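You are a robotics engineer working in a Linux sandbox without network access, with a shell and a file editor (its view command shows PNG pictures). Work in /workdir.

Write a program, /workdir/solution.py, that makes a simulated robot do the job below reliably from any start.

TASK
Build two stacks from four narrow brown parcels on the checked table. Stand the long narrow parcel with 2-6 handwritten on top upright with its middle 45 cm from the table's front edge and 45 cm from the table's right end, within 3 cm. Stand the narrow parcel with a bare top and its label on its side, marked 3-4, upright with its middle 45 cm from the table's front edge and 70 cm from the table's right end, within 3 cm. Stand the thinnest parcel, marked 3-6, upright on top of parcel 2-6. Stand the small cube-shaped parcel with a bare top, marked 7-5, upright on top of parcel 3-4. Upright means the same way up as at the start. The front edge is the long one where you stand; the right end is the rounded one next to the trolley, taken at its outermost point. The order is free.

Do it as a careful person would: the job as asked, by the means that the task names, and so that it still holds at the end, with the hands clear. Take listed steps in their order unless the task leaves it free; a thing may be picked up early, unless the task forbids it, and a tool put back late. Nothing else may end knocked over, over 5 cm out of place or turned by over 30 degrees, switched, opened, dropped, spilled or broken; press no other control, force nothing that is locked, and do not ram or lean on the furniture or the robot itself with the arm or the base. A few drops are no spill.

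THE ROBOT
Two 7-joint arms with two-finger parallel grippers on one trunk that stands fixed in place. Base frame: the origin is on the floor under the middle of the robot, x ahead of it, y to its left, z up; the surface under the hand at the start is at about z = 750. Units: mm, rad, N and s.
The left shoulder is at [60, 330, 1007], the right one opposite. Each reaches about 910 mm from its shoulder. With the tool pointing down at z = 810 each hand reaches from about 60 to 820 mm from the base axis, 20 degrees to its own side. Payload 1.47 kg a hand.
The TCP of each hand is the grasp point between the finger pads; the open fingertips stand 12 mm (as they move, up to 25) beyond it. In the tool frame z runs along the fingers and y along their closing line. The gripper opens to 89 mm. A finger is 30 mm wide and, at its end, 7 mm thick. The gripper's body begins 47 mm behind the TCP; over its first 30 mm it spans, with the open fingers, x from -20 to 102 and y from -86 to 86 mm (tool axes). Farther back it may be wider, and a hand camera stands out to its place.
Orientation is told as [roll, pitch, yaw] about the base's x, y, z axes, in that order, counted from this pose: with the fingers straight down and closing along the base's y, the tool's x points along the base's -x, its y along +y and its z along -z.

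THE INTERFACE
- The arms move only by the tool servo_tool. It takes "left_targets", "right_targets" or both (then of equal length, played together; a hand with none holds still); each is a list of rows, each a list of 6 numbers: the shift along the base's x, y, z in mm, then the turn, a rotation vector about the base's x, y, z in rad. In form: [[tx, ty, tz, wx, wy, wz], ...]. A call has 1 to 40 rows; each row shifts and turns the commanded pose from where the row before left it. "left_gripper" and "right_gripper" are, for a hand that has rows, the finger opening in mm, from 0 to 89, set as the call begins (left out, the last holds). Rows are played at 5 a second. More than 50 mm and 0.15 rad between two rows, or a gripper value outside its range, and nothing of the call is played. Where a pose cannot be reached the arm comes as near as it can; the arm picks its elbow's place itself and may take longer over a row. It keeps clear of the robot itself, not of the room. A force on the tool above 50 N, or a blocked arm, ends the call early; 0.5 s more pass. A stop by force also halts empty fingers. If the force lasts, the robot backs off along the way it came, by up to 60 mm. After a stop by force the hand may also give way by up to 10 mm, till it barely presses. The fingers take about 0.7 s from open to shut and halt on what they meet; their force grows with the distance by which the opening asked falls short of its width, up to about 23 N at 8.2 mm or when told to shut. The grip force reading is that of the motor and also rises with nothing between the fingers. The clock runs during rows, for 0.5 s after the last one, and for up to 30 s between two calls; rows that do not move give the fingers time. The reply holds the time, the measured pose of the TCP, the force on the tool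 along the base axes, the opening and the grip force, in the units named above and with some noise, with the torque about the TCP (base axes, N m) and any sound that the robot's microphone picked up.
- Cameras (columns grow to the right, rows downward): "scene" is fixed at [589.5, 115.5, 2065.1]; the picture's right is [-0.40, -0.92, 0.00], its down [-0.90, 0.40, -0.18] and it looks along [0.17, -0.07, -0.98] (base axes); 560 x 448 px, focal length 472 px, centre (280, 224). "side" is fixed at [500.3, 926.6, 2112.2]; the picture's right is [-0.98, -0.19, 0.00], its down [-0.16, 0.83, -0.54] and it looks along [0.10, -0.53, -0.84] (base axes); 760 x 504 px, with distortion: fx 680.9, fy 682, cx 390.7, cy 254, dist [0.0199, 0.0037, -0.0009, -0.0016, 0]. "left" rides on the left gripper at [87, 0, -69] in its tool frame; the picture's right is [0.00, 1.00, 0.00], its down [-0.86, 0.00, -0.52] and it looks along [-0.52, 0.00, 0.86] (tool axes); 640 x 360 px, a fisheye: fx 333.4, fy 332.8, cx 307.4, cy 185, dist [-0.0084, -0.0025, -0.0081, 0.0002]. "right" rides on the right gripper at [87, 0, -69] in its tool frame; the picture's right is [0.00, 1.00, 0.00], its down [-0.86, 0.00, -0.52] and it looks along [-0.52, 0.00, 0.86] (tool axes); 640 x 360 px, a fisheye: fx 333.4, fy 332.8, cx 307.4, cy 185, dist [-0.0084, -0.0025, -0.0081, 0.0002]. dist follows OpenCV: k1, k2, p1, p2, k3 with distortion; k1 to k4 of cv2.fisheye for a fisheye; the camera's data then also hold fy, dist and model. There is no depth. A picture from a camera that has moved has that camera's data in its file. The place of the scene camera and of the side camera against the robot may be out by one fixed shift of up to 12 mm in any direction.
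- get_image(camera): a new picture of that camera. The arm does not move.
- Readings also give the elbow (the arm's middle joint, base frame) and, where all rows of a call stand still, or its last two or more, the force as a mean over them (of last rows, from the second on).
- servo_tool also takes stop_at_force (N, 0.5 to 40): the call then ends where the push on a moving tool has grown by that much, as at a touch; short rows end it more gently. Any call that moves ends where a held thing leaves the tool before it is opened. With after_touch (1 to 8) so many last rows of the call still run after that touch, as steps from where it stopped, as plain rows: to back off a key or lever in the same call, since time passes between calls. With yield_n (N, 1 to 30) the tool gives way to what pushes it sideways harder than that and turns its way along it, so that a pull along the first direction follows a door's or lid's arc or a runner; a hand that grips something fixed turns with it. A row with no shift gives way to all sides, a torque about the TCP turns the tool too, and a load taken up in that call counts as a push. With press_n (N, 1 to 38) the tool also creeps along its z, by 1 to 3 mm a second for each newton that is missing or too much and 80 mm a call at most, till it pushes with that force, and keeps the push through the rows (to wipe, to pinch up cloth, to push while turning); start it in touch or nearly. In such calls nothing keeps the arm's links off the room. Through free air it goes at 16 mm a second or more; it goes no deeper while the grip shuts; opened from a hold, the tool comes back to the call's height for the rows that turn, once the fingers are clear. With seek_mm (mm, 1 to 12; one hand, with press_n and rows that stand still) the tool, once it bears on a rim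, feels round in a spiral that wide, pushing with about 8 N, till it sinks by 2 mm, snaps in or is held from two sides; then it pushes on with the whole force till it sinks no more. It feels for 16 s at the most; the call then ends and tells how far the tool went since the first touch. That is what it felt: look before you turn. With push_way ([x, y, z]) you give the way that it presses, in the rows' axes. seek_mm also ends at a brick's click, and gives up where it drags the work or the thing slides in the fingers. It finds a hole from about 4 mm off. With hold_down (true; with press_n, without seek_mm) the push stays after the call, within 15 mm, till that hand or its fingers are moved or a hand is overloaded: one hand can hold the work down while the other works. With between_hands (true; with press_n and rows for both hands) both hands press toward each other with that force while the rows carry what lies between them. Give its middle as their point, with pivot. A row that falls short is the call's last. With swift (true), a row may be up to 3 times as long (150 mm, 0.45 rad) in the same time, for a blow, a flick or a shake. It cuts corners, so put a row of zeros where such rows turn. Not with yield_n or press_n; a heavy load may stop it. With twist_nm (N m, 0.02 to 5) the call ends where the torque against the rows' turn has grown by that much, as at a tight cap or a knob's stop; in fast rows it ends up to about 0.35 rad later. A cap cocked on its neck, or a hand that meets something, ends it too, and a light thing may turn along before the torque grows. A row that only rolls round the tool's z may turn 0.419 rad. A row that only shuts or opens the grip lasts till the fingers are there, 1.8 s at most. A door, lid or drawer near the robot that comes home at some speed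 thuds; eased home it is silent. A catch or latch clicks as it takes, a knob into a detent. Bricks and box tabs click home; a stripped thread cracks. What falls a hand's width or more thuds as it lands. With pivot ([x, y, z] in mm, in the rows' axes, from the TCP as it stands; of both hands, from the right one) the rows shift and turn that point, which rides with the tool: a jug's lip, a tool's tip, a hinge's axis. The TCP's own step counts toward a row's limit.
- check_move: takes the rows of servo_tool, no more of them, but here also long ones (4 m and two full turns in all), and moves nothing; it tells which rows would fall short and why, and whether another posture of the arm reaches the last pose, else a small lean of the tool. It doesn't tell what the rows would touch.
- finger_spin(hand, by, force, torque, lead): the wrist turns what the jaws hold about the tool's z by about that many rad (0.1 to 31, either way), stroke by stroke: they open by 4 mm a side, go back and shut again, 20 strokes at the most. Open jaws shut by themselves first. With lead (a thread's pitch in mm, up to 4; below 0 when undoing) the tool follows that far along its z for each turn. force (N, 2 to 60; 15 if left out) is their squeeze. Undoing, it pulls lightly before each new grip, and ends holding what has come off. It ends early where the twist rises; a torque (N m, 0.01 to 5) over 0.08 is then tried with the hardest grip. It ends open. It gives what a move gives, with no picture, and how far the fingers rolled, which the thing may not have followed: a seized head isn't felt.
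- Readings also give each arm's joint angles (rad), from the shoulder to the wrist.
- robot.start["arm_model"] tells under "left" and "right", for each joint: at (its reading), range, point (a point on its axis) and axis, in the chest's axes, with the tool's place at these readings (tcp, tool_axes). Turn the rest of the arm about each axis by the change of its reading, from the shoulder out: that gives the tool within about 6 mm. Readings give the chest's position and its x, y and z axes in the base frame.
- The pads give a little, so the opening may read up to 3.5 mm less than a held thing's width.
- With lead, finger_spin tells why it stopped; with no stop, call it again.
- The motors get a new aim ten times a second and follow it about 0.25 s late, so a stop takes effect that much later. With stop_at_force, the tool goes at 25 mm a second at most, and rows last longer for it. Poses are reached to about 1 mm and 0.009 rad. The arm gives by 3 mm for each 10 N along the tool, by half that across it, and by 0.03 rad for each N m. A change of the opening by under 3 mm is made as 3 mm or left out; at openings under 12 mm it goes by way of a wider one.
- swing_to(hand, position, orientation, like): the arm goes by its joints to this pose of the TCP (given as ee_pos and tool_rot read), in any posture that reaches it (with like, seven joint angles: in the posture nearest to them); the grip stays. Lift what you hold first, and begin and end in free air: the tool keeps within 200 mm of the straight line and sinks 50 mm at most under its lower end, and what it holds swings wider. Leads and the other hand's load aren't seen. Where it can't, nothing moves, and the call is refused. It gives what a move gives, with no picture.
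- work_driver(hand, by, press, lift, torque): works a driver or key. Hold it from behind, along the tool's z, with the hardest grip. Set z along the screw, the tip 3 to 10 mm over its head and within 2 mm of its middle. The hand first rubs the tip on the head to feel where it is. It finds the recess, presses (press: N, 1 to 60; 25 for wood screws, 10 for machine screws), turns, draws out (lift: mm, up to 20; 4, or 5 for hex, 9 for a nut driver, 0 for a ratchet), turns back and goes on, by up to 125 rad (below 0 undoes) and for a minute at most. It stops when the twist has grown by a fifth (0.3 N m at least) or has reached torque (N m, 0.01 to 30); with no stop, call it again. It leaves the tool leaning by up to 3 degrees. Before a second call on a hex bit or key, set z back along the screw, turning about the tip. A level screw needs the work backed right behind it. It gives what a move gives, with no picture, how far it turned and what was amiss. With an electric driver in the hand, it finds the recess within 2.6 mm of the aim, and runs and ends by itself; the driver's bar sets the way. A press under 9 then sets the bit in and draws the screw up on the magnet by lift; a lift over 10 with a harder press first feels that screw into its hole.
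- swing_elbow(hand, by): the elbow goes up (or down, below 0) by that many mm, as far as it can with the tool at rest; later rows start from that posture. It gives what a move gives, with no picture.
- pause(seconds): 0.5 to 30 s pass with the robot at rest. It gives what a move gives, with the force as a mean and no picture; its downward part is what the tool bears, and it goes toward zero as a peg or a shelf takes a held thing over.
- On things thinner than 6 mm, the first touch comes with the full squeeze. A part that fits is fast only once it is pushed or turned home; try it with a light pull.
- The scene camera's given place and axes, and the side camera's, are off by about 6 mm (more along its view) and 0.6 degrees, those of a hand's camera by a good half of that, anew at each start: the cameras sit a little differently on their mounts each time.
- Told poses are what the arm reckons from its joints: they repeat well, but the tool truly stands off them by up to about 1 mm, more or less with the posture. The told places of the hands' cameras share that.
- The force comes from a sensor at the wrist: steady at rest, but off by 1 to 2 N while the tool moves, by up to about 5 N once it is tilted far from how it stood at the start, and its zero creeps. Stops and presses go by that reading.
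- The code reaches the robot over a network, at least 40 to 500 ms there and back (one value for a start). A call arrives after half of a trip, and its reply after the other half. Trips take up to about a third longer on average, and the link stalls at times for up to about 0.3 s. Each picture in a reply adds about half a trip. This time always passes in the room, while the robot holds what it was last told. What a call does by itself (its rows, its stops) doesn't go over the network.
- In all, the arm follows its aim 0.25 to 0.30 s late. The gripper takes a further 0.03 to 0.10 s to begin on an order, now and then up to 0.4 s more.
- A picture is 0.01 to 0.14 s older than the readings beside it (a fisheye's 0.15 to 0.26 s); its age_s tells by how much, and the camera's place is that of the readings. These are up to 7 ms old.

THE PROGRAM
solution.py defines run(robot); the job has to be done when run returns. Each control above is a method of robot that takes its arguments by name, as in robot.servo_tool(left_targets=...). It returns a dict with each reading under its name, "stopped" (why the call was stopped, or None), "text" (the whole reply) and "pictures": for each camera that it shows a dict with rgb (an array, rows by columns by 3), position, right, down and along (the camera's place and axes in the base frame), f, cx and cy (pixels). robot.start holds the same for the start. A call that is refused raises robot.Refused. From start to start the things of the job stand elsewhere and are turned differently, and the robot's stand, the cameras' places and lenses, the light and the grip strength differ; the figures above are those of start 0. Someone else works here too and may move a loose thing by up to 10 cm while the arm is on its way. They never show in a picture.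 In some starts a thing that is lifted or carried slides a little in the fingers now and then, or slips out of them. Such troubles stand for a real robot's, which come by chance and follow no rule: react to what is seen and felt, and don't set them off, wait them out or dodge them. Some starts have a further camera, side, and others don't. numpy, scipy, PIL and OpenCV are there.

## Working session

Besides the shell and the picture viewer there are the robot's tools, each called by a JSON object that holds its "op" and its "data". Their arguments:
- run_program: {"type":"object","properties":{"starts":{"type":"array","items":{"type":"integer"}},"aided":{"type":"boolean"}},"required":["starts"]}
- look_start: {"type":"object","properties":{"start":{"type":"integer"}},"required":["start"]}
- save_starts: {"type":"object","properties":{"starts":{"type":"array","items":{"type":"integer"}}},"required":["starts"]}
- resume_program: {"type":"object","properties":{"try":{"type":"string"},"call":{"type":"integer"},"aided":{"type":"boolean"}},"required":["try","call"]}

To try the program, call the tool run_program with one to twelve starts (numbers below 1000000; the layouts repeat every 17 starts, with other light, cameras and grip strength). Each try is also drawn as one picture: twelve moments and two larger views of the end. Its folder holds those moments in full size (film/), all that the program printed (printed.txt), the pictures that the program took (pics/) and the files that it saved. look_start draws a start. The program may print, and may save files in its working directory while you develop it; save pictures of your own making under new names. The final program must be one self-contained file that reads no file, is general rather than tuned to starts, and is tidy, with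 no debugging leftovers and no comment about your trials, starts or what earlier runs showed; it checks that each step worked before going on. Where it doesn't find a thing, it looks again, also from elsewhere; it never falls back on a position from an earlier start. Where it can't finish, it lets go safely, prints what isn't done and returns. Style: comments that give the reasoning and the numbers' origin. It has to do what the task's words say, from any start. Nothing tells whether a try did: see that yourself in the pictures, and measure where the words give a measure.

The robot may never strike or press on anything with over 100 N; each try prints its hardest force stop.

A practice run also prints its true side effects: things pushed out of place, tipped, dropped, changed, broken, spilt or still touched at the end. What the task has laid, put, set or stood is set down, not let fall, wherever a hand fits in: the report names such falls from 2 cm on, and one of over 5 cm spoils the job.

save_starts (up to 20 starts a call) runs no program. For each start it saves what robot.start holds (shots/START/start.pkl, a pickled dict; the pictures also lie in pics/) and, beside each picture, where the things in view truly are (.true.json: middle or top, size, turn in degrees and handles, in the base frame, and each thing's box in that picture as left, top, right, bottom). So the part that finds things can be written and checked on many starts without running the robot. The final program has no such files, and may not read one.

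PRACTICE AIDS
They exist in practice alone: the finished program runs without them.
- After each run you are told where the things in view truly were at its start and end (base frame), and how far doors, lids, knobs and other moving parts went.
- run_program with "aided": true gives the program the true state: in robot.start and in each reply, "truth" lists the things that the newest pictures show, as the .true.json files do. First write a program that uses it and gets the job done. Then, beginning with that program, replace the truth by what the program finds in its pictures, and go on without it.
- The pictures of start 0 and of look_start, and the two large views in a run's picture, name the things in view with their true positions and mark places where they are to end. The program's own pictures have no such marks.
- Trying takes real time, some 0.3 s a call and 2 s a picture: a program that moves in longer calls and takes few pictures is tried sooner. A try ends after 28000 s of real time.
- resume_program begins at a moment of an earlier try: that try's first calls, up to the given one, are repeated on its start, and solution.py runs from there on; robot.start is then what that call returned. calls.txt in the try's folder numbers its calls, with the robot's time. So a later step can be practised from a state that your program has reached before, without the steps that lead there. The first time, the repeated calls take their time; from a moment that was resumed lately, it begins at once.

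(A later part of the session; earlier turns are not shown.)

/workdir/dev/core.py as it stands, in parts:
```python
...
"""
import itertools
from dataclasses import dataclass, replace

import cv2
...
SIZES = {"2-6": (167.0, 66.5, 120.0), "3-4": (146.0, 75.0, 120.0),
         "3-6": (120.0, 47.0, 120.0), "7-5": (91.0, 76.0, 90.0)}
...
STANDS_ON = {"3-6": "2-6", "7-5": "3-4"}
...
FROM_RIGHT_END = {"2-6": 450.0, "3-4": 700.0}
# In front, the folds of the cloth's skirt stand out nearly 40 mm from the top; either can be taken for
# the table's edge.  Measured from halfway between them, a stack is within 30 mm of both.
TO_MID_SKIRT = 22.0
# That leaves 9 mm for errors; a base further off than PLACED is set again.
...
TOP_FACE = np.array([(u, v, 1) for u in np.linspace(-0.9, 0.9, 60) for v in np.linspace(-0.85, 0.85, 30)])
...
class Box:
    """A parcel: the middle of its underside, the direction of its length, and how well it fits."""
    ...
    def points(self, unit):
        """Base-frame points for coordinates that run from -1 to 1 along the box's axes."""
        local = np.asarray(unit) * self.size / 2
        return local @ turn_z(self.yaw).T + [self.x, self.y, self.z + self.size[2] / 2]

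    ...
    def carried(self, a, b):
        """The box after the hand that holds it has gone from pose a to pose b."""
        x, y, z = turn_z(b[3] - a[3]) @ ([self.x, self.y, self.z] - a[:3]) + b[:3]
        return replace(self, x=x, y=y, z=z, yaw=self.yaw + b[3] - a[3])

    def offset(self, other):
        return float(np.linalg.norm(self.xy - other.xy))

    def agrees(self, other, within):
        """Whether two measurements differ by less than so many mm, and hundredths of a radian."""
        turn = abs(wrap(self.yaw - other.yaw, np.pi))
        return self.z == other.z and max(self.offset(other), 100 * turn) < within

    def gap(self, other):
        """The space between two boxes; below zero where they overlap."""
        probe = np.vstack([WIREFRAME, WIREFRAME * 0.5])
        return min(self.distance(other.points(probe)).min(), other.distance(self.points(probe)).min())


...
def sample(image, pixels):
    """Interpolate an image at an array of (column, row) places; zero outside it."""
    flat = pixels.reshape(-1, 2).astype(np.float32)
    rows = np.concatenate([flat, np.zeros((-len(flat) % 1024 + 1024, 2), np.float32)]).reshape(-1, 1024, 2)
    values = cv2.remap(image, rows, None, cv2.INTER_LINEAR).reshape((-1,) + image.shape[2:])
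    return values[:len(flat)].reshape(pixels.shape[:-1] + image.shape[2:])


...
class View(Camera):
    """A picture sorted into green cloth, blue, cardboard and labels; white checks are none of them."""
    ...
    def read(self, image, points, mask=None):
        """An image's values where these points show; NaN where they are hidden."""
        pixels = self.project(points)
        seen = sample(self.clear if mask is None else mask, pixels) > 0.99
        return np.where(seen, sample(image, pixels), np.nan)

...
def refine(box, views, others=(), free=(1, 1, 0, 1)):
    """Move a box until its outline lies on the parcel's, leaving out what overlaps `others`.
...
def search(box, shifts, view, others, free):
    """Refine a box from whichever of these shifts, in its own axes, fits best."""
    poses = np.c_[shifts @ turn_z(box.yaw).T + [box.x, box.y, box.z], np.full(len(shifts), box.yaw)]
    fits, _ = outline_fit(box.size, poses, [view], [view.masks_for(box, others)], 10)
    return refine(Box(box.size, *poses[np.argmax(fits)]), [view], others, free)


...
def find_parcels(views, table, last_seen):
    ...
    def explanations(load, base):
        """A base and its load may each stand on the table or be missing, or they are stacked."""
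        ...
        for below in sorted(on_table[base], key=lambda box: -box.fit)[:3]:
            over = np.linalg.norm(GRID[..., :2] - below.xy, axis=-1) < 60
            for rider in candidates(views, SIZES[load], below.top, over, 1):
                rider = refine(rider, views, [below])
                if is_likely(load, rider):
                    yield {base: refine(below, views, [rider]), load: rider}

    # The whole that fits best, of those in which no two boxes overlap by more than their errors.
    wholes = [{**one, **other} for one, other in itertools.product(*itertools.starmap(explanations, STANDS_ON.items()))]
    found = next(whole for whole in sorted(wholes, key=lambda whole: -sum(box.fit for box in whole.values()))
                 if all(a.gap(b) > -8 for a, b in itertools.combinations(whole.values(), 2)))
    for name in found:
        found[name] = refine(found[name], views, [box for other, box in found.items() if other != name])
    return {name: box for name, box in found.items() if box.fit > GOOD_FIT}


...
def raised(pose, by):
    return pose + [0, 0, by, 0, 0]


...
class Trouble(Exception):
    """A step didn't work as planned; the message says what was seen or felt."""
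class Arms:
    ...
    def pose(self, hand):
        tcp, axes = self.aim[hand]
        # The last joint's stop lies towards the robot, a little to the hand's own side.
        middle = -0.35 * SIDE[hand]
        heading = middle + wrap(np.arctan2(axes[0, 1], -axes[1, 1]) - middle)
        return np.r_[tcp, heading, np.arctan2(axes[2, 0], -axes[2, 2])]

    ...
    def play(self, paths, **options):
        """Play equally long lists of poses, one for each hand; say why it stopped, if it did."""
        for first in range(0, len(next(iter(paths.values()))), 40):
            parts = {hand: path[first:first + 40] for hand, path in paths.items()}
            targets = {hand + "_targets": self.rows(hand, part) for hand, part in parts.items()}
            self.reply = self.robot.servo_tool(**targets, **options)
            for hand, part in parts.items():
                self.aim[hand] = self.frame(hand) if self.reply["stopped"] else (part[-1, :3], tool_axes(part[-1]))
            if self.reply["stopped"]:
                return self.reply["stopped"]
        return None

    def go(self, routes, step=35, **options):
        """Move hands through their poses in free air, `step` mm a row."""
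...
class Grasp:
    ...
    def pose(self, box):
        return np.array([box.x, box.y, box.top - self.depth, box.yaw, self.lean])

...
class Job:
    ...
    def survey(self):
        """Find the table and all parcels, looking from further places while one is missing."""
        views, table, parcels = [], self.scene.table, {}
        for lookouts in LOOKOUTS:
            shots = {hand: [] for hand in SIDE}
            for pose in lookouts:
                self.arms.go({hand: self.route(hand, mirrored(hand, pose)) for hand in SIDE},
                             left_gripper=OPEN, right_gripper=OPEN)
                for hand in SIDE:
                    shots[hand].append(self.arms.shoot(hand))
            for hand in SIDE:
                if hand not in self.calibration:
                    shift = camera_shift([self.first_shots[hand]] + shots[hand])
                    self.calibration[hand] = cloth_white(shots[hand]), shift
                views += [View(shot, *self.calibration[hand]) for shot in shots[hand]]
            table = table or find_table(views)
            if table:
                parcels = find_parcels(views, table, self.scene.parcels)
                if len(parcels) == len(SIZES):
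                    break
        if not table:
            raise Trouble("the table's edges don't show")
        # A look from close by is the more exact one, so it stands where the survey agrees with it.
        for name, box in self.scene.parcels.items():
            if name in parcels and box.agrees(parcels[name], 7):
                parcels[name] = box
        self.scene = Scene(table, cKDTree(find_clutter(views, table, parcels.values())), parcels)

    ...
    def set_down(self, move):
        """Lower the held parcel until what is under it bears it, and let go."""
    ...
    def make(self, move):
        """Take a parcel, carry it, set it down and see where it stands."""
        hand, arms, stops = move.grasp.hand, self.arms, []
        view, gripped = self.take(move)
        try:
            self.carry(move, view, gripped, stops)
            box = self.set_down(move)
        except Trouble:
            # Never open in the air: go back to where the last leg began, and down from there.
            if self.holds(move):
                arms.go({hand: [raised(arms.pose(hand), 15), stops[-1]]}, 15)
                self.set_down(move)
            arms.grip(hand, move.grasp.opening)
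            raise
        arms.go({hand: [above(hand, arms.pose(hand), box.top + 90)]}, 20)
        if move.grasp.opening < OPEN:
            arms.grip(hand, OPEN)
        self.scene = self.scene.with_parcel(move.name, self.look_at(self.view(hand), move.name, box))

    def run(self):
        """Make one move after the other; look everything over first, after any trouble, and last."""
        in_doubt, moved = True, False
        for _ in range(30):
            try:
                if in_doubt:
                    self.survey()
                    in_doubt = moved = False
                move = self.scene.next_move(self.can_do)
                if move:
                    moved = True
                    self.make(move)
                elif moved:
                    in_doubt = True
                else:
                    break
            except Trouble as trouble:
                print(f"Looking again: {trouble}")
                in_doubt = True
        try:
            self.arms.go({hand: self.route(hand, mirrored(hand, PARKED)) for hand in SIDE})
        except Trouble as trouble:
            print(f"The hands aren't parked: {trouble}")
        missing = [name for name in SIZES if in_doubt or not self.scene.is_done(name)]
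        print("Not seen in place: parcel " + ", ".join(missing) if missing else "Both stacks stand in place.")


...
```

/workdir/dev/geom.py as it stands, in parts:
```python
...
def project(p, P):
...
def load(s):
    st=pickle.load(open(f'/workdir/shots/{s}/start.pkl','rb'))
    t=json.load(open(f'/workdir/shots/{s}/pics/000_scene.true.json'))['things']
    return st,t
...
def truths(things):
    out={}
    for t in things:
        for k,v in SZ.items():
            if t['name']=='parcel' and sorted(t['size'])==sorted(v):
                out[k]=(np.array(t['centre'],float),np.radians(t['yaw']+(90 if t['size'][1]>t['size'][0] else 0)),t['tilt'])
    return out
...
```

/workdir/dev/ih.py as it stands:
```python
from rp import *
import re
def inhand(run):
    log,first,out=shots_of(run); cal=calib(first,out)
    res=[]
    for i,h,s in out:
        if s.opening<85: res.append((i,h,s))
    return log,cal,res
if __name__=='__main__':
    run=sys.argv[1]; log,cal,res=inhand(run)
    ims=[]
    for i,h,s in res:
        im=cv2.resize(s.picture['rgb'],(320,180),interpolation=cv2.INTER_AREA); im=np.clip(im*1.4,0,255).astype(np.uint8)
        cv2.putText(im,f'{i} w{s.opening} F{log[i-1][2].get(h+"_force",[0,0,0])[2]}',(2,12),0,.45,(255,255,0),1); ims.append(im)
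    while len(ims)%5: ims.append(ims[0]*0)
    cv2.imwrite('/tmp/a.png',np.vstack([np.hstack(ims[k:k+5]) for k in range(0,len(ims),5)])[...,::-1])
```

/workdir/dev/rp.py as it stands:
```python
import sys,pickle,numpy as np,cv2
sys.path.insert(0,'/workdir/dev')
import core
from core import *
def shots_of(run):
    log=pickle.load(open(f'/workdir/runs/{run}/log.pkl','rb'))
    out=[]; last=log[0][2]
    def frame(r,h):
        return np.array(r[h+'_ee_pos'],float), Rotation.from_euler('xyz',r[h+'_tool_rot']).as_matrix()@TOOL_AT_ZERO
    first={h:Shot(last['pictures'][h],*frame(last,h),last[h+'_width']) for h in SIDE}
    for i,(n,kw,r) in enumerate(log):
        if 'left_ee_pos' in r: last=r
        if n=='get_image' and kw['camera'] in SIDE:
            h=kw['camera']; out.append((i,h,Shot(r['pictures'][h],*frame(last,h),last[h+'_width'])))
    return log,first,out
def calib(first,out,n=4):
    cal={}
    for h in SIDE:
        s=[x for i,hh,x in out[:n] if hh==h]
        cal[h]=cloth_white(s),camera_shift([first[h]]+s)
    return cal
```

```bash
cd /workdir && grep -A4 SURVEY runs/011_start217/debug.txt | cut -c1-130; cat dev/t16.py; grep -n "PLAN cpu0.0 None" -A3 runs/011_start217/debug.txt | cut -c1-80; grep -h SURVEY runs/01[01]_*/debug.txt | cut -d'{' -f2 | uniq
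```

```text
SURVEY cpu4.8 corner [ 329.4 -492.3] -0.0058 clutter 2199 {'left': [0.5, 6.1, 8.2], 'right': [0.1, -4.2, -1.8]}
    2-6 (503.2,-102.9,750.0,-0.2 f1.25 h120) true [503.0, -104.0] z750.0 yaw-90.0 tilt0
    3-4 (485.1,181.2,750.0,0.1 f1.12 h120) true [485.0, 181.0] z750.0 yaw-90.0 tilt0
    3-6 (535.5,-251.3,750.0,83.9 f1.04 h120) true [536.0, -254.0] z750.0 yaw-95.0 tilt0
    7-5 (543.0,392.6,750.0,58.8 f1.17 h90) true [541.0, 391.0] z750.0 yaw-32.0 tilt0
--
SURVEY cpu4.2 corner [ 329.4 -492.3] -0.0058 clutter 2160 {'left': [0.5, 6.1, 8.2], 'right': [0.1, -4.2, -1.8]}
    2-6 (738.8,-45.9,750.0,0.2 f1.22 h120) true [738.0, -46.0] z750.0 yaw-90.0 tilt0
    3-4 (485.1,181.2,750.0,0.1 f1.12 h120) true [485.0, 181.0] z750.0 yaw-90.0 tilt0
    3-6 (535.5,-251.3,750.0,83.9 f1.04 h120) true [536.0, -254.0] z750.0 yaw-95.0 tilt0
    7-5 (543.0,392.6,750.0,58.8 f1.17 h90) true [541.0, 391.0] z750.0 yaw-32.0 tilt0
--
SURVEY cpu5.0 corner [ 329.4 -492.3] -0.0058 clutter 2279 {'left': [0.5, 6.1, 8.2], 'right': [0.1, -4.2, -1.8]}
    2-6 (761.4,-44.8,750.0,-0.3 f1.58 h120) true [760.0, -45.0] z750.0 yaw-90.0 tilt0
    3-4 (697.8,177.8,750.0,170.9 f1.15 h120) true [697.0, 178.0] z750.0 yaw-98.0 tilt0
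    3-6 (535.5,-251.3,750.0,83.9 f1.04 h120) true [536.0, -254.0] z750.0 yaw-95.0 tilt0
    7-5 (543.0,392.6,750.0,58.8 f1.17 h90) true [541.0, 391.0] z750.0 yaw-32.0 tilt0
--
SURVEY cpu6.0 corner [ 329.4 -492.3] -0.0058 clutter 2246 {'left': [0.5, 6.1, 8.2], 'right': [0.1, -4.2, -1.8]}
    2-6 (761.4,-44.8,750.0,-0.3 f1.58 h120) true [760.0, -45.0] z750.0 yaw-90.0 tilt0
    3-4 (763.5,210.1,750.0,3.4 f1.18 h120) true [762.0, 206.0] z750.0 yaw-90.0 tilt0
    3-6 (760.5,-44.4,870.0,-0.7 f1.52 h120) true [759.0, -45.0] z870.0 yaw180.0 tilt0
    7-5 (764.2,204.2,870.0,-1.4 f1.37 h90) true [764.0, 205.0] z870.0 yaw-91.0 tilt0
--
SURVEY cpu6.6 corner [ 329.4 -492.3] -0.0058 clutter 2366 {'left': [0.5, 6.1, 8.2], 'right': [0.1, -4.2, -1.8]}
    2-6 (761.4,-44.8,750.0,-0.3 f1.58 h120) true [760.0, -45.0] z750.0 yaw-90.0 tilt0
    3-4 (762.0,210.0,750.0,3.0 f1.13 h120) true [761.0, 205.0] z750.0 yaw-90.0 tilt0
    3-6 (760.5,-44.4,870.0,-0.7 f1.52 h120) true [759.0, -45.0] z870.0 yaw180.0 tilt0
    7-5 (764.1,205.1,870.0,-2.1 f1.26 h90) true [764.0, 206.0] z870.0 yaw-91.0 tilt0
# every survey (first pair of lookouts) without prior knowledge, against truth
from rp import *
import geom
REAL={n:[] for n in SIZES}; PH=[]
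_r=core.refine; CAND=[]
def rec(*a,**k):
    b=_r(*a,**k); CAND.append(b); return b
core.refine=rec
for run in sys.argv[1:]:
  log,first,out=shots_of(run); cal=calib(first,out); TR={}; T=None
  tt=[t for l in log for t in l[2].get('truth') or [] if 'top' in t][0]['top']; d=np.array([tt[0]-960,tt[1]-60])
  sv=[(i,h,s) for i,h,s in out if abs(s.tcp[2]-1150)<4 and abs(s.tcp[1])<240]
  for k in range(0,len(sv),4):
    for l in log[:sv[k+3][0]+1]: TR.update(geom.truths(l[2].get('truth') or []))
    V=[View(s,*cal[h]) for i,h,s in sv[k:k+4]]
    if T is None: T=find_table(V)
    CAND.clear(); P=find_parcels(V,T,{})
    for n in SIZES:
        if n not in P or np.linalg.norm(P[n].points([0,0,0])-TR[n][0])>6.5 or abs(wrap(P[n].yaw-TR[n][1],np.pi))>.07: print(run,sv[k][0],n,P.get(n),TR[n])
        else: REAL[n].append(P[n].fit)
    for b in CAND:
        n=[x for x in SIZES if SIZES[x]==b.size][0]
        if np.linalg.norm(b.points([0,0,0])-TR[n][0])>15: PH.append((round(b.fit,2),n,b.z,min(TR,key=lambda m:np.linalg.norm(TR[m][0][:2]-b.xy)),run,sv[k][0]))
for n,v in REAL.items(): print(n,len(v),np.percentile(v,[0,10,50,100]).round(2))
for p in sorted(PH,reverse=True)[:5]: print(p)
print([p for p in sorted(PH,reverse=True) if p[2]>750][:3])
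114:PLAN cpu0.0 None
115-  #108 162.8 l n10 [559.8, 190.4, 1149.9] F[0.0, -0.3, -0.4] w88.8 r n10 [55
116-  #111 165.1 l n7 [689.9, 229.8, 1150.1] F[-0.7, -0.9, -1.0] w88.8 r n7 [689
117-SURVEY cpu6.0 corner [ 329.4 -492.3] -0.0058 clutter 2246 {'left': [0.5, 6.1
--
170:PLAN cpu0.0 None
171-  #161 237.6 l n10 [560.3, 189.2, 1149.6] F[-0.4, -0.5, -0.2] w88.8 r n10 [5
172-  #164 239.9 l n7 [690.1, 229.7, 1150.0] F[-0.7, -0.4, -1.0] w88.8 r n7 [690
173-SURVEY cpu6.6 corner [ 329.4 -492.3] -0.0058 clutter 2366 {'left': [0.5, 6.1
--
178:PLAN cpu0.0 None
179-  #167 249.5 l n11 [440.7, 349.4, 1129.6] F[-0.2, -0.5, -0.5] w88.8 r n11 [4
'left': [-0.8, -1.8, 1.2], 'right': [-2.2, 0.6, 2.5]}
'left': [-2.6, 1.0, 0.9], 'right': [0.9, 1.2, 1.0]}
'left': [1.1, 1.9, -3.1], 'right': [0.0, -2.1, 0.9]}
'left': [-1.4, 1.0, -0.4], 'right': [2.8, -0.1, 0.5]}
'left': [2.4, 1.2, -5.8], 'right': [-0.1, -0.6, 1.1]}
'left': [-3.1, 1.6, 2.6], 'right': [-0.5, 0.8, 6.8]}
'left': [1.5, 4.0, 4.6], 'right': [-0.2, 4.8, -6.0]}
'left': [0.4, -0.5, -0.4], 'right': [-0.8, 0.9, -1.0]}
'left': [0.0, 4.4, -3.9], 'right': [3.8, -1.9, -3.2]}
'left': [-0.6, 1.8, -5.9], 'right': [1.0, -0.2, -0.5]}
'left': [-0.2, -0.2, -3.0], 'right': [-2.0, -1.5, 2.8]}
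'left': [2.5, -1.4, 3.2], 'right': [-0.4, 3.1, 1.5]}
'left': [0.1, 1.0, -2.8], 'right': [-2.4, -0.9, 2.2]}
'left': [3.9, 3.5, 4.8], 'right': [-1.0, -0.2, -0.1]}
'left': [4.9, -2.4, -1.2], 'right': [0.8, -0.4, -1.9]}
'left': [2.9, 1.0, -2.0], 'right': [1.2, 2.5, -2.6]}
'left': [-0.6, 1.4, -2.8], 'right': [-2.5, 2.9, -8.8]}
'left': [0.5, 6.1, 8.2], 'right': [0.1, -4.2, -1.8]}
'left': [-2.0, 4.6, 2.8], 'right': [-4.8, 0.0, 7.4]}
'left': [2.9, 2.5, 1.9], 'right': [0.9, -4.9, 0.1]}
```

```bash
cd /workdir/dev && python - <<'EOF'
s=open('core.py').read()
def rep(a,b):
    global s
    assert s.count(a)==1,(s.count(a),a)
    s=s.replace(a,b)
rep('''import itertools
from dataclasses''','''import itertools
from contextlib import suppress
from dataclasses''')
rep('''# In front, the folds of the cloth's skirt stand out nearly 40 mm from the top; either can be taken for
# the table's edge.  Measured from halfway between them, a stack is within 30 mm of both.
''','''# In front, the cloth's skirt stands out about 40 mm from the table top, and either can be taken
# for the table's edge.  Measured from halfway between them, a stack is within 30 mm by both.
''')
rep('''        # A look from close by is the more exact one, so it stands where the survey agrees with it.
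        for name, box in self.scene.parcels.items():
            if name in parcels and box.agrees(parcels[name], 7):
''','''        # A look from close by stands unless the survey differs by more than its own error, which
        # is up to 7 mm and 0.12 rad for a base that is half hidden under its load.
        for name, box in self.scene.parcels.items():
            if name in parcels and box.offset(parcels[name]) < 7 and box.agrees(parcels[name], 12):
''')
rep('''            self.reply = self.robot.servo_tool(**targets, **options)
''','''            try:
                self.reply = self.robot.servo_tool(**targets, **options)
            except self.robot.Refused as refusal:
                raise Trouble(refusal) from None
''')
rep('''                arms.go({hand: [raised(arms.pose(hand), 15), stops[-1]]}, 15)
                self.set_down(move)
''','''                with suppress(Trouble):
                    arms.go({hand: [raised(arms.pose(hand), 15), stops[-1]]}, 15)
                with suppress(Trouble):
                    self.set_down(move)
''')
rep('''    wholes = [{**one, **other} for one, other in itertools.product(*itertools.starmap(explanations, STANDS_ON.items()))]
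    found = next(whole for whole in sorted(wholes, key=lambda whole: -sum(box.fit for box in whole.values()))
                 if all(a.gap(b) > -8 for a, b in itertools.combinations(whole.values(), 2)))
''','''    pairs = [explanations(load, base) for load, base in STANDS_ON.items()]
    wholes = [{**one, **other} for one, other in itertools.product(*pairs)]
    wholes.sort(key=lambda whole: -sum(box.fit for box in whole.values()))
    found = next(whole for whole in wholes
                 if all(a.gap(b) > -8 for a, b in itertools.combinations(whole.values(), 2)))
''')
rep('''        in_doubt, moved = True, False
        for _ in range(30):
''','''        in_doubt, moved = True, False
        # An undisturbed job takes six rounds; the others are for new grips and detours.
        for _ in range(30):
''')
open('core.py','w').write(s)
EOF
awk 'length>115{print FILENAME": "FNR": "length}' core.py; cd ..; cat dev/core.py dev/debug.py > solution.py; python -m pyflakes dev/core.py 2>&1 | head
```

```text
core.py: 520: 119
core.py: 588: 118
core.py: 861: 117
core.py: 935: 120
python3.13: No module named pyflakes
```

{"op": "run_program", "data": {"starts": [220,221,222,223,224,225,226,227,228,229,230,231], "aided": true}}

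```text
start 220: the program ran to its end; ended at 212 s after 138 calls; force stops 0; side effects: none; picture: runs/012_start220/film.png
truly, at the start (base frame, mm): parcel middle [560.0, -65.0, 810.0], turned -90.0 degrees; sorting table top [960.0, 10.0, 750.0], turned -90.0 degrees; parcel middle [597.0, 140.0, 810.0], turned -90.0 degrees; parcel middle [573.0, -245.0, 810.0], turned 56.0 degrees; parcel middle [608.0, 298.0, 795.0], turned -20.0 degrees
truly, at the end (base frame, mm): parcel middle [810.0, -145.0, 810.0], turned -90.0 degrees; sorting table top [960.0, 10.0, 750.0], turned -90.0 degrees; parcel middle [811.0, 104.0, 810.0], turned -90.0 degrees; parcel middle [811.0, -146.0, 930.0], turned 0.0 degrees; parcel middle [811.0, 104.0, 915.0], turned -90.0 degrees
truly, parts that move: scanner trigger slides from 0 (shut) to 5 (open) mm: -0 at the start, -0 to -0 on the way, -0 at the end
Looking again: parcel 2-6 isn't where it was expected
Looking again: parcel 2-6 isn't where it was expected
Parcel 3-6 has slid in the fingers; setting it down for a new grip
Parcel 7-5 has slid in the fingers; setting it down for a new grip
Both stacks stand in place.

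start 221: the program ran to its end; ended at 193 s after 120 calls; force stops 0; side effects: none; picture: runs/012_start221/film.png
truly, at the start (base frame, mm): parcel middle [584.0, -19.0, 810.0], turned -90.0 degrees; sorting table top [960.0, 60.0, 750.0], turned -90.0 degrees; parcel middle [565.0, 239.0, 810.0], turned -90.0 degrees; parcel middle [568.0, -224.0, 810.0], turned -43.0 degrees; parcel middle [599.0, 379.0, 795.0], turned -33.0 degrees
truly, at the end (base frame, mm): parcel middle [809.0, -94.0, 810.0], turned -90.0 degrees; sorting table top [960.0, 60.0, 750.0], turned -90.0 degrees; parcel middle [810.0, 157.0, 810.0], turned -90.0 degrees; parcel middle [809.0, -95.0, 930.0], turned 0.0 degrees; parcel middle [811.0, 156.0, 915.0], turned -90.0 degrees
truly, parts that move: scanner trigger slides from 0 (shut) to 5 (open) mm: -0 at the start, -0 to -0 on the way, -0 at the end
Parcel 3-6 has slid in the fingers; setting it down for a new grip
Parcel 3-6 has slid in the fingers; setting it down for a new grip
Parcel 3-6 has slid in the fingers; setting it down for a new grip
Both stacks stand in place.

start 222: the program ran to its end; ended at 146 s after 79 calls; force stops 0; side effects: none; picture: runs/012_start222/film.png
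truly, at the start (base frame, mm): parcel middle [496.0, -4.0, 810.0], turned -90.0 degrees; sorting table top [910.0, 60.0, 750.0], turned -90.0 degrees; parcel middle [544.0, 192.0, 810.0], turned -90.0 degrees; parcel middle [530.0, -287.0, 810.0], turned 180.0 degrees; parcel middle [485.0, 365.0, 795.0], turned -106.0 degrees
truly, at the end (base frame, mm): parcel middle [758.0, -96.0, 810.0], turned -90.0 degrees; sorting table top [910.0, 60.0, 750.0], turned -90.0 degrees; parcel middle [760.0, 152.0, 810.0], turned -91.0 degrees; parcel middle [759.0, -97.0, 930.0], turned 180.0 degrees; parcel middle [762.0, 152.0, 915.0], turned -90.0 degrees
truly, parts that move: scanner trigger slides from 0 (shut) to 5 (open) mm: -0 at the start, -0 to -0 on the way, -0 at the end
Both stacks stand in place.

start 223: the program ran to its end; ended at 142 s after 81 calls; force stops 0; side effects: none; picture: runs/012_start223/film.png
truly, at the start (base frame, mm): parcel middle [527.0, -69.0, 810.0], turned -90.0 degrees; sorting table top [910.0, 60.0, 750.0], turned -90.0 degrees; parcel middle [506.0, 214.0, 810.0], turned -90.0 degrees; parcel middle [512.0, -201.0, 810.0], turned 171.0 degrees; parcel middle [496.0, 370.0, 795.0], turned 131.0 degrees
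truly, at the end (base frame, mm): parcel middle [761.0, -98.0, 810.0], turned -90.0 degrees; sorting table top [910.0, 60.0, 750.0], turned -90.0 degrees; parcel middle [763.0, 152.0, 810.0], turned -91.0 degrees; parcel middle [763.0, -98.0, 930.0], turned -180.0 degrees; parcel middle [763.0, 153.0, 915.0], turned 89.0 degrees
truly, parts that move: scanner trigger slides from 0 (shut) to 5 (open) mm: -0 at the start, -0 to -0 on the way, -0 at the end
Both stacks stand in place.

start 224: the program ran to its end; ended at 153 s after 88 calls; force stops 0; side effects: none; picture: runs/012_start224/film.png
truly, at the start (base frame, mm): parcel middle [612.0, -127.0, 810.0], turned -90.0 degrees; sorting table top [960.0, 10.0, 750.0], turned -90.0 degrees; parcel middle [539.0, 135.0, 810.0], turned -90.0 degrees; parcel middle [584.0, -287.0, 810.0], turned -24.0 degrees; parcel middle [597.0, 269.0, 795.0], turned 174.0 degrees
truly, at the end (base frame, mm): parcel middle [809.0, -146.0, 810.0], turned -90.0 degrees; sorting table top [960.0, 10.0, 750.0], turned -90.0 degrees; parcel middle [810.0, 104.0, 810.0], turned -90.0 degrees; parcel middle [810.0, -146.0, 930.0], turned 0.0 degrees; parcel middle [811.0, 105.0, 915.0], turned -89.0 degrees
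truly, parts that move: scanner trigger slides from 0 (shut) to 5 (open) mm: -0 at the start, -0 to -0 on the way, -0 at the end
Looking again: parcel 3-4 isn't where it was expected
Both stacks stand in place.

start 225: the program ran to its end; ended at 178 s after 97 calls; force stops 0; side effects: none; picture: runs/012_start225/film.png
truly, at the start (base frame, mm): parcel middle [612.0, -37.0, 810.0], turned -90.0 degrees; sorting table top [1010.0, 60.0, 750.0], turned -90.0 degrees; parcel middle [641.0, 132.0, 810.0], turned -90.0 degrees; parcel middle [622.0, -184.0, 810.0], turned 36.0 degrees; parcel middle [590.0, 406.0, 795.0], turned 69.0 degrees
truly, at the end (base frame, mm): parcel middle [859.0, -102.0, 810.0], turned -90.0 degrees; sorting table top [1010.0, 60.0, 750.0], turned -90.0 degrees; parcel middle [861.0, 148.0, 810.0], turned -90.0 degrees; parcel middle [860.0, -101.0, 930.0], turned 1.0 degrees; parcel middle [861.0, 147.0, 915.0], turned 90.0 degrees
truly, parts that move: scanner trigger slides from 0 (shut) to 5 (open) mm: -0 at the start, -0 to -0 on the way, -0 at the end
Parcel 7-5 has slid in the fingers; setting it down for a new grip
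Both stacks stand in place.

start 226: the program ran to its end; ended at 173 s after 90 calls; force stops 0; side effects: none; picture: runs/012_start226/film.png
truly, at the start (base frame, mm): parcel middle [540.0, 32.0, 810.0], turned -90.0 degrees; sorting table top [960.0, 110.0, 750.0], turned -90.0 degrees; parcel middle [598.0, 229.0, 810.0], turned -90.0 degrees; parcel middle [599.0, -143.0, 810.0], turned -140.0 degrees; parcel middle [566.0, 436.0, 795.0], turned -37.0 degrees
truly, at the end (base frame, mm): parcel middle [812.0, -50.0, 810.0], turned -90.0 degrees; sorting table top [960.0, 110.0, 750.0], turned -90.0 degrees; parcel middle [811.0, 201.0, 810.0], turned -91.0 degrees; parcel middle [812.0, -51.0, 930.0], turned 180.0 degrees; parcel middle [814.0, 201.0, 915.0], turned -91.0 degrees
truly, parts that move: scanner trigger slides from 0 (shut) to 5 (open) mm: -0 at the start, -0 to -0 on the way, -0 at the end
Looking again: parcel 7-5 isn't where it was expected
Both stacks stand in place.

start 227: the program ran to its end; ended at 175 s after 97 calls; force stops 0; side effects: none; picture: runs/012_start227/film.png
truly, at the start (base frame, mm): parcel middle [569.0, -156.0, 810.0], turned -90.0 degrees; sorting table top [960.0, 60.0, 750.0], turned -90.0 degrees; parcel middle [575.0, 163.0, 810.0], turned -90.0 degrees; parcel middle [580.0, -276.0, 810.0], turned 147.0 degrees; parcel middle [526.0, 338.0, 795.0], turned -129.0 degrees
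truly, at the end (base frame, mm): parcel middle [812.0, -96.0, 810.0], turned -90.0 degrees; sorting table top [960.0, 60.0, 750.0], turned -90.0 degrees; parcel middle [813.0, 154.0, 810.0], turned -90.0 degrees; parcel middle [813.0, -95.0, 930.0], turned 180.0 degrees; parcel middle [815.0, 154.0, 915.0], turned -90.0 degrees
truly, parts that move: scanner trigger slides from 0 (shut) to 5 (open) mm: -0 at the start, -0 to -0 on the way, -0 at the end
Looking again: parcel 2-6 isn't where it was expected
Both stacks stand in place.

start 228: the program ran to its end; ended at 133 s after 77 calls; force stops 0; side effects: none; picture: runs/012_start228/film.png
truly, at the start (base frame, mm): parcel middle [612.0, -24.0, 810.0], turned -90.0 degrees; sorting table top [960.0, 60.0, 750.0], turned -90.0 degrees; parcel middle [590.0, 141.0, 810.0], turned -90.0 degrees; parcel middle [568.0, -244.0, 810.0], turned -60.0 degrees; parcel middle [579.0, 423.0, 795.0], turned 32.0 degrees
truly, at the end (base frame, mm): parcel middle [810.0, -100.0, 810.0], turned -90.0 degrees; sorting table top [960.0, 60.0, 750.0], turned -90.0 degrees; parcel middle [811.0, 153.0, 810.0], turned -91.0 degrees; parcel middle [808.0, -101.0, 930.0], turned -1.0 degrees; parcel middle [813.0, 152.0, 915.0], turned 89.0 degrees
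truly, parts that move: scanner trigger slides from 0 (shut) to 5 (open) mm: -0 at the start, -0 to -0 on the way, -0 at the end
Both stacks stand in place.

start 229: the program ran to its end; ended at 132 s after 81 calls; force stops 0; side effects: none; picture: runs/012_start229/film.png
truly, at the start (base frame, mm): parcel middle [610.0, -171.0, 810.0], turned -90.0 degrees; sorting table top [960.0, 10.0, 750.0], turned -90.0 degrees; parcel middle [614.0, 88.0, 810.0], turned -90.0 degrees; parcel middle [598.0, -340.0, 810.0], turned -15.0 degrees; parcel middle [585.0, 339.0, 795.0], turned -179.0 degrees
truly, at the end (base frame, mm): parcel middle [809.0, -144.0, 810.0], turned -90.0 degrees; sorting table top [960.0, 10.0, 750.0], turned -90.0 degrees; parcel middle [807.0, 109.0, 810.0], turned -90.0 degrees; parcel middle [809.0, -146.0, 930.0], turned 0.0 degrees; parcel middle [808.0, 108.0, 915.0], turned 91.0 degrees
truly, parts that move: scanner trigger slides from 0 (shut) to 5 (open) mm: -0 at the start, -0 to -0 on the way, -0 at the end
Both stacks stand in place.

start 230: the program ran to its end; ended at 122 s after 77 calls; force stops 0; side effects: none; picture: runs/012_start230/film.png
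truly, at the start (base frame, mm): parcel middle [580.0, -33.0, 810.0], turned -90.0 degrees; sorting table top [960.0, 10.0, 750.0], turned -90.0 degrees; parcel middle [586.0, 153.0, 810.0], turned -90.0 degrees; parcel middle [564.0, -266.0, 810.0], turned 54.0 degrees; parcel middle [573.0, 374.0, 795.0], turned 90.0 degrees
truly, at the end (base frame, mm): parcel middle [810.0, -150.0, 810.0], turned -90.0 degrees; sorting table top [960.0, 10.0, 750.0], turned -90.0 degrees; parcel middle [810.0, 101.0, 810.0], turned -90.0 degrees; parcel middle [812.0, -152.0, 930.0], turned 0.0 degrees; parcel middle [811.0, 102.0, 915.0], turned 90.0 degrees
truly, parts that move: scanner trigger slides from 0 (shut) to 5 (open) mm: -0 at the start, -0 to -0 on the way, -0 at the end
Both stacks stand in place.

start 231: the program ran to its end; ended at 243 s after 166 calls; force stops 0; side effects: none; picture: runs/012_start231/film.png
truly, at the start (base frame, mm): parcel middle [604.0, -33.0, 810.0], turned -90.0 degrees; sorting table top [1010.0, 60.0, 750.0], turned -90.0 degrees; parcel middle [620.0, 182.0, 810.0], turned -90.0 degrees; parcel middle [610.0, -209.0, 810.0], turned 178.0 degrees; parcel middle [569.0, 349.0, 795.0], turned 44.0 degrees
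truly, at the end (base frame, mm): parcel middle [862.0, -100.0, 810.0], turned -90.0 degrees; sorting table top [1010.0, 60.0, 750.0], turned -90.0 degrees; parcel middle [863.0, 151.0, 810.0], turned -90.0 degrees; parcel middle [862.0, -103.0, 930.0], turned 180.0 degrees; parcel middle [864.0, 150.0, 915.0], turned 89.0 degrees
truly, parts that move: scanner trigger slides from 0 (shut) to 5 (open) mm: -0 at the start, -0 to -0 on the way, -0 at the end
Looking again: parcel 2-6 isn't where it was expected
Looking again: parcel 3-4 isn't where it was expected
Looking again: parcel 3-4 isn't where it was expected
Parcel 3-6 has slid in the fingers; setting it down for a new grip
Looking again: parcel 3-6 isn't where it was expected
Looking again: stopped in row 5 (left hand): the held thing left the tool; the commanded pose is now the measured one
Both stacks stand in place.
```

```bash
cd /workdir; for s in 221 225; do echo == $s; grep -E "INHAND|LABEL|GRIPPED (3-6|7-5)" runs/012_start$s/debug.txt | cut -c1-130; done; echo; grep -E "TROUBLE|INHAND|LABEL|left the" runs/012_start231/debug.txt | cut -c1-130; cat > dev/t22.py <<'EOF'
# peak forces and other stops over runs
import sys,re,glob
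for f in sorted(sum([glob.glob(f'/workdir/runs/{p}*/debug.txt') for p in sys.argv[1:]],[])):
    m=0;ml=''
    for l in open(f):
        for F in re.findall(r'F\[([^\]]*)\]',l):
            v=sum(float(x)**2 for x in F.split(','))**.5
            if v>m: m,ml=v,l
        if 'CHECK' in l or 'Traceback' in l or ('TROUBLE' in l and not re.search("expected|left the tool",l)): print(f[-24:-10],l[:150].rstrip())
    if m>7: print(f[-24:-10],'maxF %.1f'%m,ml[:110].rstrip())
EOF
python dev/t22.py 010 011 012
```

```text
== 221
LABEL 2-6 True (584.4,-17.9,773.9,-0.9 f1.24 h120) true [584.0, -19.0] z776.0 yaw-90.0 tilt0
INHAND 3-4 slide 2.5 (564.6,238.1,774.5,0.1 f1.26 h120) true [565.0, 237.0] z776.0 yaw-90.0 tilt0
GRIPPED 3-6 (568.0,-223.1,748.4,-43.0 f1.15 h120) true [569.0, -224.0] z750.0 yaw-43.0 tilt0
LABEL 3-6 False (568.0,-223.1,776.4,-43.0 f1.15 h120) true [568.0, -222.0] z750.0 yaw-43.0 tilt0
INHAND 3-6 slide 26.8 (567.1,-222.3,749.6,-43.0 f1.20 h120) true [568.0, -222.0] z750.0 yaw-43.0 tilt0
GRIPPED 3-6 (568.1,-222.5,747.5,-42.1 f1.33 h120) true [568.0, -222.0] z750.0 yaw-43.0 tilt0
LABEL 3-6 True (568.1,-222.5,775.5,-42.1 f1.33 h120) true [568.0, -223.0] z778.0 yaw-43.0 tilt0
LABEL 3-6 False (810.4,-244.4,775.5,0.5 f1.33 h120) true [796.0, -245.0] z750.0 yaw1.0 tilt0
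INHAND 3-6 slide 26.1 (796.6,-244.5,749.4,0.5 f1.41 h120) true [796.0, -245.0] z750.0 yaw1.0 tilt0
GRIPPED 3-6 (796.4,-244.2,747.5,0.8 f1.69 h120) true [796.0, -245.0] z750.0 yaw1.0 tilt0
LABEL 3-6 False (796.4,-244.2,775.5,0.8 f1.69 h120) true [800.0, -245.0] z750.0 yaw0.0 tilt0
INHAND 3-6 slide 26.8 (800.5,-244.2,748.8,0.8 f1.56 h120) true [800.0, -245.0] z750.0 yaw0.0 tilt0
GRIPPED 3-6 (800.8,-245.0,748.8,1.5 f1.46 h120) true [801.0, -245.0] z750.0 yaw1.0 tilt0
LABEL 3-6 True (800.8,-245.0,776.8,1.5 f1.46 h120) true [800.0, -245.0] z778.0 yaw1.0 tilt0
LABEL 3-6 True (810.4,-244.4,776.8,1.1 f1.46 h120) true [810.0, -245.0] z778.0 yaw1.0 tilt0
LABEL 3-6 True (810.4,-244.4,896.8,1.1 f1.46 h120) true [810.0, -244.0] z897.0 yaw0.0 tilt0
GRIPPED 7-5 (597.4,378.3,746.8,55.6 f1.13 h90) true [599.0, 379.0] z750.0 yaw-33.0 tilt0
INHAND 7-5 slide 6.0 (596.9,377.6,768.8,55.6 f1.09 h90) true [598.0, 379.0] z775.0 yaw-33.0 tilt0
INHAND 7-5 slide 0.1 (809.8,326.0,780.6,-0.6 f0.83 h90) true [812.0, 327.0] z781.0 yaw-90.0 tilt0
INHAND 7-5 slide 1.9 (809.8,326.0,893.0,-0.6 f1.05 h90) true [811.0, 326.0] z895.0 yaw-90.0 tilt0
== 225
LABEL 2-6 True (614.0,-35.6,777.6,0.4 f1.42 h120) true [612.0, -36.0] z775.0 yaw-90.0 tilt0
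INHAND 3-4 slide 2.6 (642.9,129.7,771.8,1.9 f1.46 h120) true [641.0, 132.0] z776.0 yaw-90.0 tilt0
GRIPPED 3-6 (623.4,-185.7,748.4,37.0 f1.29 h120) true [622.0, -184.0] z750.0 yaw37.0 tilt0
LABEL 3-6 True (623.4,-185.7,776.4,37.0 f1.29 h120) true [622.0, -184.0] z778.0 yaw37.0 tilt0
LABEL 3-6 True (863.7,-250.8,776.4,1.5 f1.29 h120) true [863.0, -250.0] z776.0 yaw1.0 tilt0
LABEL 3-6 True (863.7,-250.8,896.4,1.5 f1.29 h120) true [863.0, -250.0] z896.0 yaw1.0 tilt0
GRIPPED 7-5 (592.5,409.9,751.9,-20.1 f1.00 h90) true [591.0, 406.0] z750.0 yaw69.0 tilt0
INHAND 7-5 slide 3.2 (592.5,409.9,776.6,-20.1 f0.98 h90) true [590.0, 406.0] z776.0 yaw69.0 tilt0
INHAND 7-5 slide 6.0 (861.2,322.7,777.1,0.4 f1.03 h90) true [860.0, 319.0] z779.0 yaw90.0 tilt0
INHAND 7-5 slide 19.1 (863.7,322.7,886.8,0.4 f1.18 h90) true [861.0, 319.0] z902.0 yaw90.0 tilt0
GRIPPED 7-5 (861.6,318.1,748.0,-0.7 f1.11 h90) true [861.0, 319.0] z750.0 yaw90.0 tilt0
INHAND 7-5 slide 2.1 (861.6,318.1,773.9,-0.7 f1.04 h90) true [861.0, 319.0] z777.0 yaw90.0 tilt0
INHAND 7-5 slide 11.6 (863.7,316.7,766.5,-0.4 f1.02 h90) true [861.0, 318.0] z779.0 yaw90.0 tilt0
INHAND 7-5 slide 1.6 (861.2,316.7,906.0,-0.4 f1.27 h90) true [860.0, 318.0] z909.0 yaw90.0 tilt0

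LABEL 2-6 True (603.9,-32.4,778.2,-0.6 f1.19 h120) true [605.0, -32.0] z775.0 yaw-90.0 tilt0
TROUBLE in look_at parcel 2-6 isn't where it was expected
LABEL 2-6 True (773.8,-98.0,776.0,-1.4 f1.21 h120) true [775.0, -99.0] z776.0 yaw-91.0 tilt0
TROUBLE in look_at parcel 3-4 isn't where it was expected
TROUBLE in take parcel 3-4 isn't where it was expected
INHAND 3-4 slide 2.5 (624.7,96.3,773.5,1.3 f1.05 h120) true [625.0, 97.0] z775.0 yaw-89.0 tilt0
TROUBLE in look_at parcel 3-4 isn't where it was expected
INHAND 3-4 slide 6.2 (784.1,150.6,770.1,-0.4 f1.07 h120) true [781.0, 152.0] z776.0 yaw-90.0 tilt0
LABEL 3-6 True (609.9,-208.2,777.1,-2.4 f1.53 h120) true [610.0, -209.0] z777.0 yaw178.0 tilt0
LABEL 3-6 False (861.1,-249.7,777.1,-1.1 f1.53 h120) true [839.0, -249.0] z750.0 yaw179.0 tilt0
INHAND 3-6 slide 29.9 (867.3,-249.9,747.2,-1.1 f-0.70 h120) true [839.0, -249.0] z750.0 yaw179.0 tilt0
TROUBLE in look_at parcel 3-6 isn't where it was expected
LABEL 3-6 True (838.7,-250.5,776.8,-1.9 f1.40 h120) true [838.0, -251.0] z777.0 yaw179.0 tilt0
LABEL 3-6 True (861.1,-251.1,776.8,-0.9 f1.40 h120) true [861.0, -252.0] z777.0 yaw180.0 tilt0
LABEL 3-6 True (861.1,-251.1,896.8,-0.9 f1.40 h120) true [861.0, -252.0] z898.0 yaw180.0 tilt0
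INHAND 7-5 slide 2.2 (570.1,347.5,775.8,-45.8 f1.16 h90) true [570.0, 349.0] z776.0 yaw44.0 tilt0
INHAND 7-5 slide 9.2 (866.1,319.7,771.0,-0.5 f1.09 h90) true [867.0, 319.0] z771.0 yaw89.0 tilt3
  #134 192.3 l n8 [867.2, 321.0, 920.8] F[-0.1, 0.3, 0.1] w0.0 stopped in row 5 (left hand): the held thing left the tool; the com
TROUBLE in carry stopped in row 5 (left hand): the held thing left the tool; the commanded pose is now the measured one
INHAND 7-5 slide 4.2 (872.2,323.8,772.9,-2.6 f1.00 h90) true [871.0, 320.0] z776.0 yaw88.0 tilt0
INHAND 7-5 slide 0.5 (867.8,324.3,780.9,-2.2 f1.05 h90) true [868.0, 320.0] z780.0 yaw89.0 tilt0
INHAND 7-5 slide 9.8 (870.0,324.3,887.9,-2.2 f1.06 h90) true [867.0, 320.0] z897.0 yaw89.0 tilt0
s/010_start205 maxF 7.3   #71 132.8 l n3 [485.7, 365.5, 809.9] F[-1.6, -0.3, 7.1] w79.6
s/011_start213 maxF 7.7   #60 90.5 l n3 [573.8, 374.1, 813.6] F[-2.6, -0.7, 7.2] w79.6
s/012_start222 maxF 7.4   #60 110.8 l n3 [486.1, 365.4, 810.3] F[-1.9, -0.1, 7.2] w79.9
s/012_start224 maxF 7.5   #35 63.0 l n3 [627.9, 150.0, 839.2] F[-3.6, 0.9, 6.5] w78.3
s/012_start226 maxF 7.3   #71 136.0 l n3 [510.9, 398.3, 810.8] F[-2.5, -0.3, 6.8] w79.9
s/012_start227 maxF 8.7   #78 139.4 l n3 [527.8, 339.0, 811.7] F[-3.6, -0.5, 7.9] w80.4
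```

```bash
cd /workdir/dev && grep -n "INHAND 7-5" -B1 ../runs/012_start225/debug.txt | grep '#' | cut -c1-30; grep "GRIPPED 7-5" -B1 ../runs/012_start225/debug.txt | grep '#' | cut -c1-30; python t21.py $(ls ../runs | grep -E '^0(11|12)_') | grep -A30 -E "^(3-4|7-5)" | grep -v "^3-6" | cut -c1-100
```

```text
64-  #62 114.3 l n3 [590.4, 40
66-  #64 119.0 l n16 [860.1, 3
68-  #66 122.2 l n8 [860.3, 31
82-  #80 145.5 l n3 [860.8, 31
84-  #82 147.4 l n2 [861.5, 31
86-  #84 150.5 l n8 [860.7, 31
  #60 112.2 l n3 [590.5, 406.0
  #78 143.4 l n3 [861.6, 319.2
3-4 unmoved ncc [0.94 0.98 0.99 0.99 1.  ] 28
    ncc 0.46 true slide 21.0 along 1.5  est 25.8 fit 1.22 ('011_start217', 49)
    ncc 0.99 true slide 0.0 along 0.8  est 10.6 fit 0.97 ('012_start226', 31)
    ncc 0.31 true slide 29.3 along 8.0  est 29.2 fit 1.45 ('011_start218', 78)
    ncc 0.42 true slide 28.6 along 13.5  est 27.5 fit 0.82 ('012_start220', 74)
    ncc 0.62 true slide 29.6 along 2.0  est 28.2 fit 1.27 ('012_start221', 43)
    ncc 0.30 true slide 29.0 along 14.1  est 28.9 fit 1.22 ('012_start221', 58)
    ncc 0.59 true slide 29.9 along 3.1  est 29.2 fit 1.57 ('012_start221', 71)
    ncc 0.76 true slide -0.3 along 0.3  est 12.9 fit 1.16 ('012_start228', 45)
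    ncc 0.23 true slide 27.7 along 21.7  est 29.4 fit -0.79 ('012_start231', 94)
7-5 unmoved ncc [0.7  0.82 0.89 0.99 1.  ] 82
    ncc 0.82 true slide -0.8 along 0.9  est 12.9 fit 0.80 ('011_start208', 74)
    ncc 0.71 true slide 7.4 along 0.7  est 16.0 fit 0.62 ('011_start211', 78)
    ncc 0.75 true slide 7.5 along 0.6  est 16.8 fit 0.72 ('011_start211', 80)
    ncc 0.45 true slide 27.0 along 19.7  est 35.2 fit -1.10 ('011_start212', 86)
    ncc 0.87 true slide 6.2 along 0.9  est 4.1 fit 0.78 ('011_start218', 130)
    ncc 0.86 true slide 6.2 along 0.3  est 8.6 fit 0.91 ('011_start218', 132)
    ncc 0.60 true slide 27.7 along 15.8  est 28.0 fit -0.98 ('012_start220', 109)
    ncc 0.77 true slide 0.4 along 0.1  est 11.5 fit 0.56 ('012_start228', 63)
    ncc 0.80 true slide 0.8 along 0.4  est 12.8 fit 0.64 ('012_start228', 65)
    ncc 0.99 true slide 0.4 along 0.6  est 10.4 fit 1.05 ('012_start231', 154)
```

```bash
cd /workdir/dev && cat > t23.py <<'EOF'
from ih import *
import geom
R=[]
VAR=[(2,0),(1.5,6),(2,10),(3,15),(2,25)]
def filt(rgb,a,b):
    g=np.log(rgb.astype(np.float32).mean(2)+4)
    return cv2.GaussianBlur(g,(0,0),a)-(cv2.GaussianBlur(g,(0,0),b) if b else 0)
for run in sys.argv[1:]:
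  log,cal,res=inhand(run); TR={}
  idx={i:(h,s) for i,h,s in res}
  for i,(n,kw,r) in enumerate(log):
    TR.update(geom.truths(r.get('truth') or []))
    if i not in idx: continue
    h,s=idx[i]
    if s.opening>82: continue
    v=View(s,*cal[h]); F=[filt(s.picture['rgb'],*x) for x in VAR]
    pose=np.r_[s.tcp,np.arctan2(s.axes[0,1],-s.axes[1,1])]
    B={n:Box(SIZES[n],c[0],c[1],c[2]-SIZES[n][2]/2,y) for n,(c,y,t) in TR.items()}
    first=log[i-1][1].get(h+'_gripper')==0
    if first: name=min(B,key=lambda n:np.linalg.norm(B[n].points([0,0,1])-s.tcp))
    others=[b for n,b in B.items() if n!=name]
    if first:
        ref=refine(B[name],[v],others,free=(0,1,1,1)); p0=pose; t0=B[name]; px=v.project(ref.points(TOP_FACE)); ok=np.isfinite(v.read(v.green,ref.points(TOP_FACE))); px=px[ok]; A=[sample(f,px) for f in F]
    else:
        te=t0.carried(p0,pose)
        R.append((name,[np.corrcoef(a,sample(f,px))[0,1] for a,f in zip(A,F)],te.z-B[name].z,B[name].offset(te),run,i))
pickle.dump(R,open('/tmp/R.pkl','wb'))
for name in SIZES:
    u=np.array([r[1] for r in R if r[0]==name and r[2]<5 and r[3]<5]); m=np.array([r[1] for r in R if r[0]==name and r[2]>15])
    print(name,len(u),len(m))
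    for k,x in enumerate(VAR): print('   ',x,'unmoved',np.percentile(u[:,k],[0,5,10,25,50]).round(2),'slid',np.sort(m[:,k])[::-1][:4].round(2))
EOF
python t23.py $(ls ../runs | grep -E '^0(08|09|10|11|12)_')
```

```text
2-6 50 2
    (2, 0) unmoved [0.98 1.   1.   1.   1.  ] slid [0.43 0.34]
    (1.5, 6) unmoved [0.97 0.98 0.99 1.   1.  ] slid [-0.01 -0.06]
    (2, 10) unmoved [0.98 0.99 0.99 1.   1.  ] slid [ 0.01 -0.04]
    (3, 15) unmoved [0.98 0.99 1.   1.   1.  ] slid [ 0.01 -0.  ]
    (2, 25) unmoved [0.97 0.99 0.99 1.   1.  ] slid [-0.02 -0.04]
3-4 48 3
    (2, 0) unmoved [0.91 0.99 0.99 1.   1.  ] slid [0.6  0.47 0.44]
    (1.5, 6) unmoved [0.18 0.85 0.88 0.9  0.95] slid [0.3  0.12 0.02]
    (2, 10) unmoved [0.58 0.91 0.92 0.95 0.98] slid [0.25 0.13 0.01]
    (3, 15) unmoved [0.82 0.91 0.95 0.98 0.99] slid [ 0.01  0.   -0.04]
    (2, 25) unmoved [0.85 0.94 0.96 0.98 0.99] slid [-0.08 -0.08 -0.09]
3-6 137 12
    (2, 0) unmoved [0.83 0.89 0.91 0.95 1.  ] slid [0.61 0.52 0.43 0.31]
    (1.5, 6) unmoved [0.08 0.96 0.97 0.98 0.99] slid [0.06 0.05 0.05 0.01]
    (2, 10) unmoved [0.32 0.93 0.95 0.97 0.99] slid [ 0.05  0.02  0.01 -0.05]
    (3, 15) unmoved [0.6  0.91 0.92 0.95 0.99] slid [ 0.07 -0.02 -0.05 -0.05]
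    (2, 25) unmoved [0.63 0.89 0.92 0.94 0.99] slid [ 0.08  0.07  0.02 -0.03]
7-5 128 5
    (2, 0) unmoved [0.8  0.85 0.89 0.92 0.99] slid [0.7  0.6  0.57 0.49]
    (1.5, 6) unmoved [0.35 0.72 0.76 0.83 0.91] slid [0.47 0.3  0.09 0.08]
    (2, 10) unmoved [0.1  0.65 0.69 0.77 0.92] slid [ 0.42  0.19  0.01 -0.  ]
    (3, 15) unmoved [0.32 0.63 0.67 0.71 0.96] slid [0.25 0.06 0.05 0.03]
    (2, 25) unmoved [0.38 0.61 0.64 0.73 0.97] slid [ 0.19  0.06  0.02 -0.04]
```

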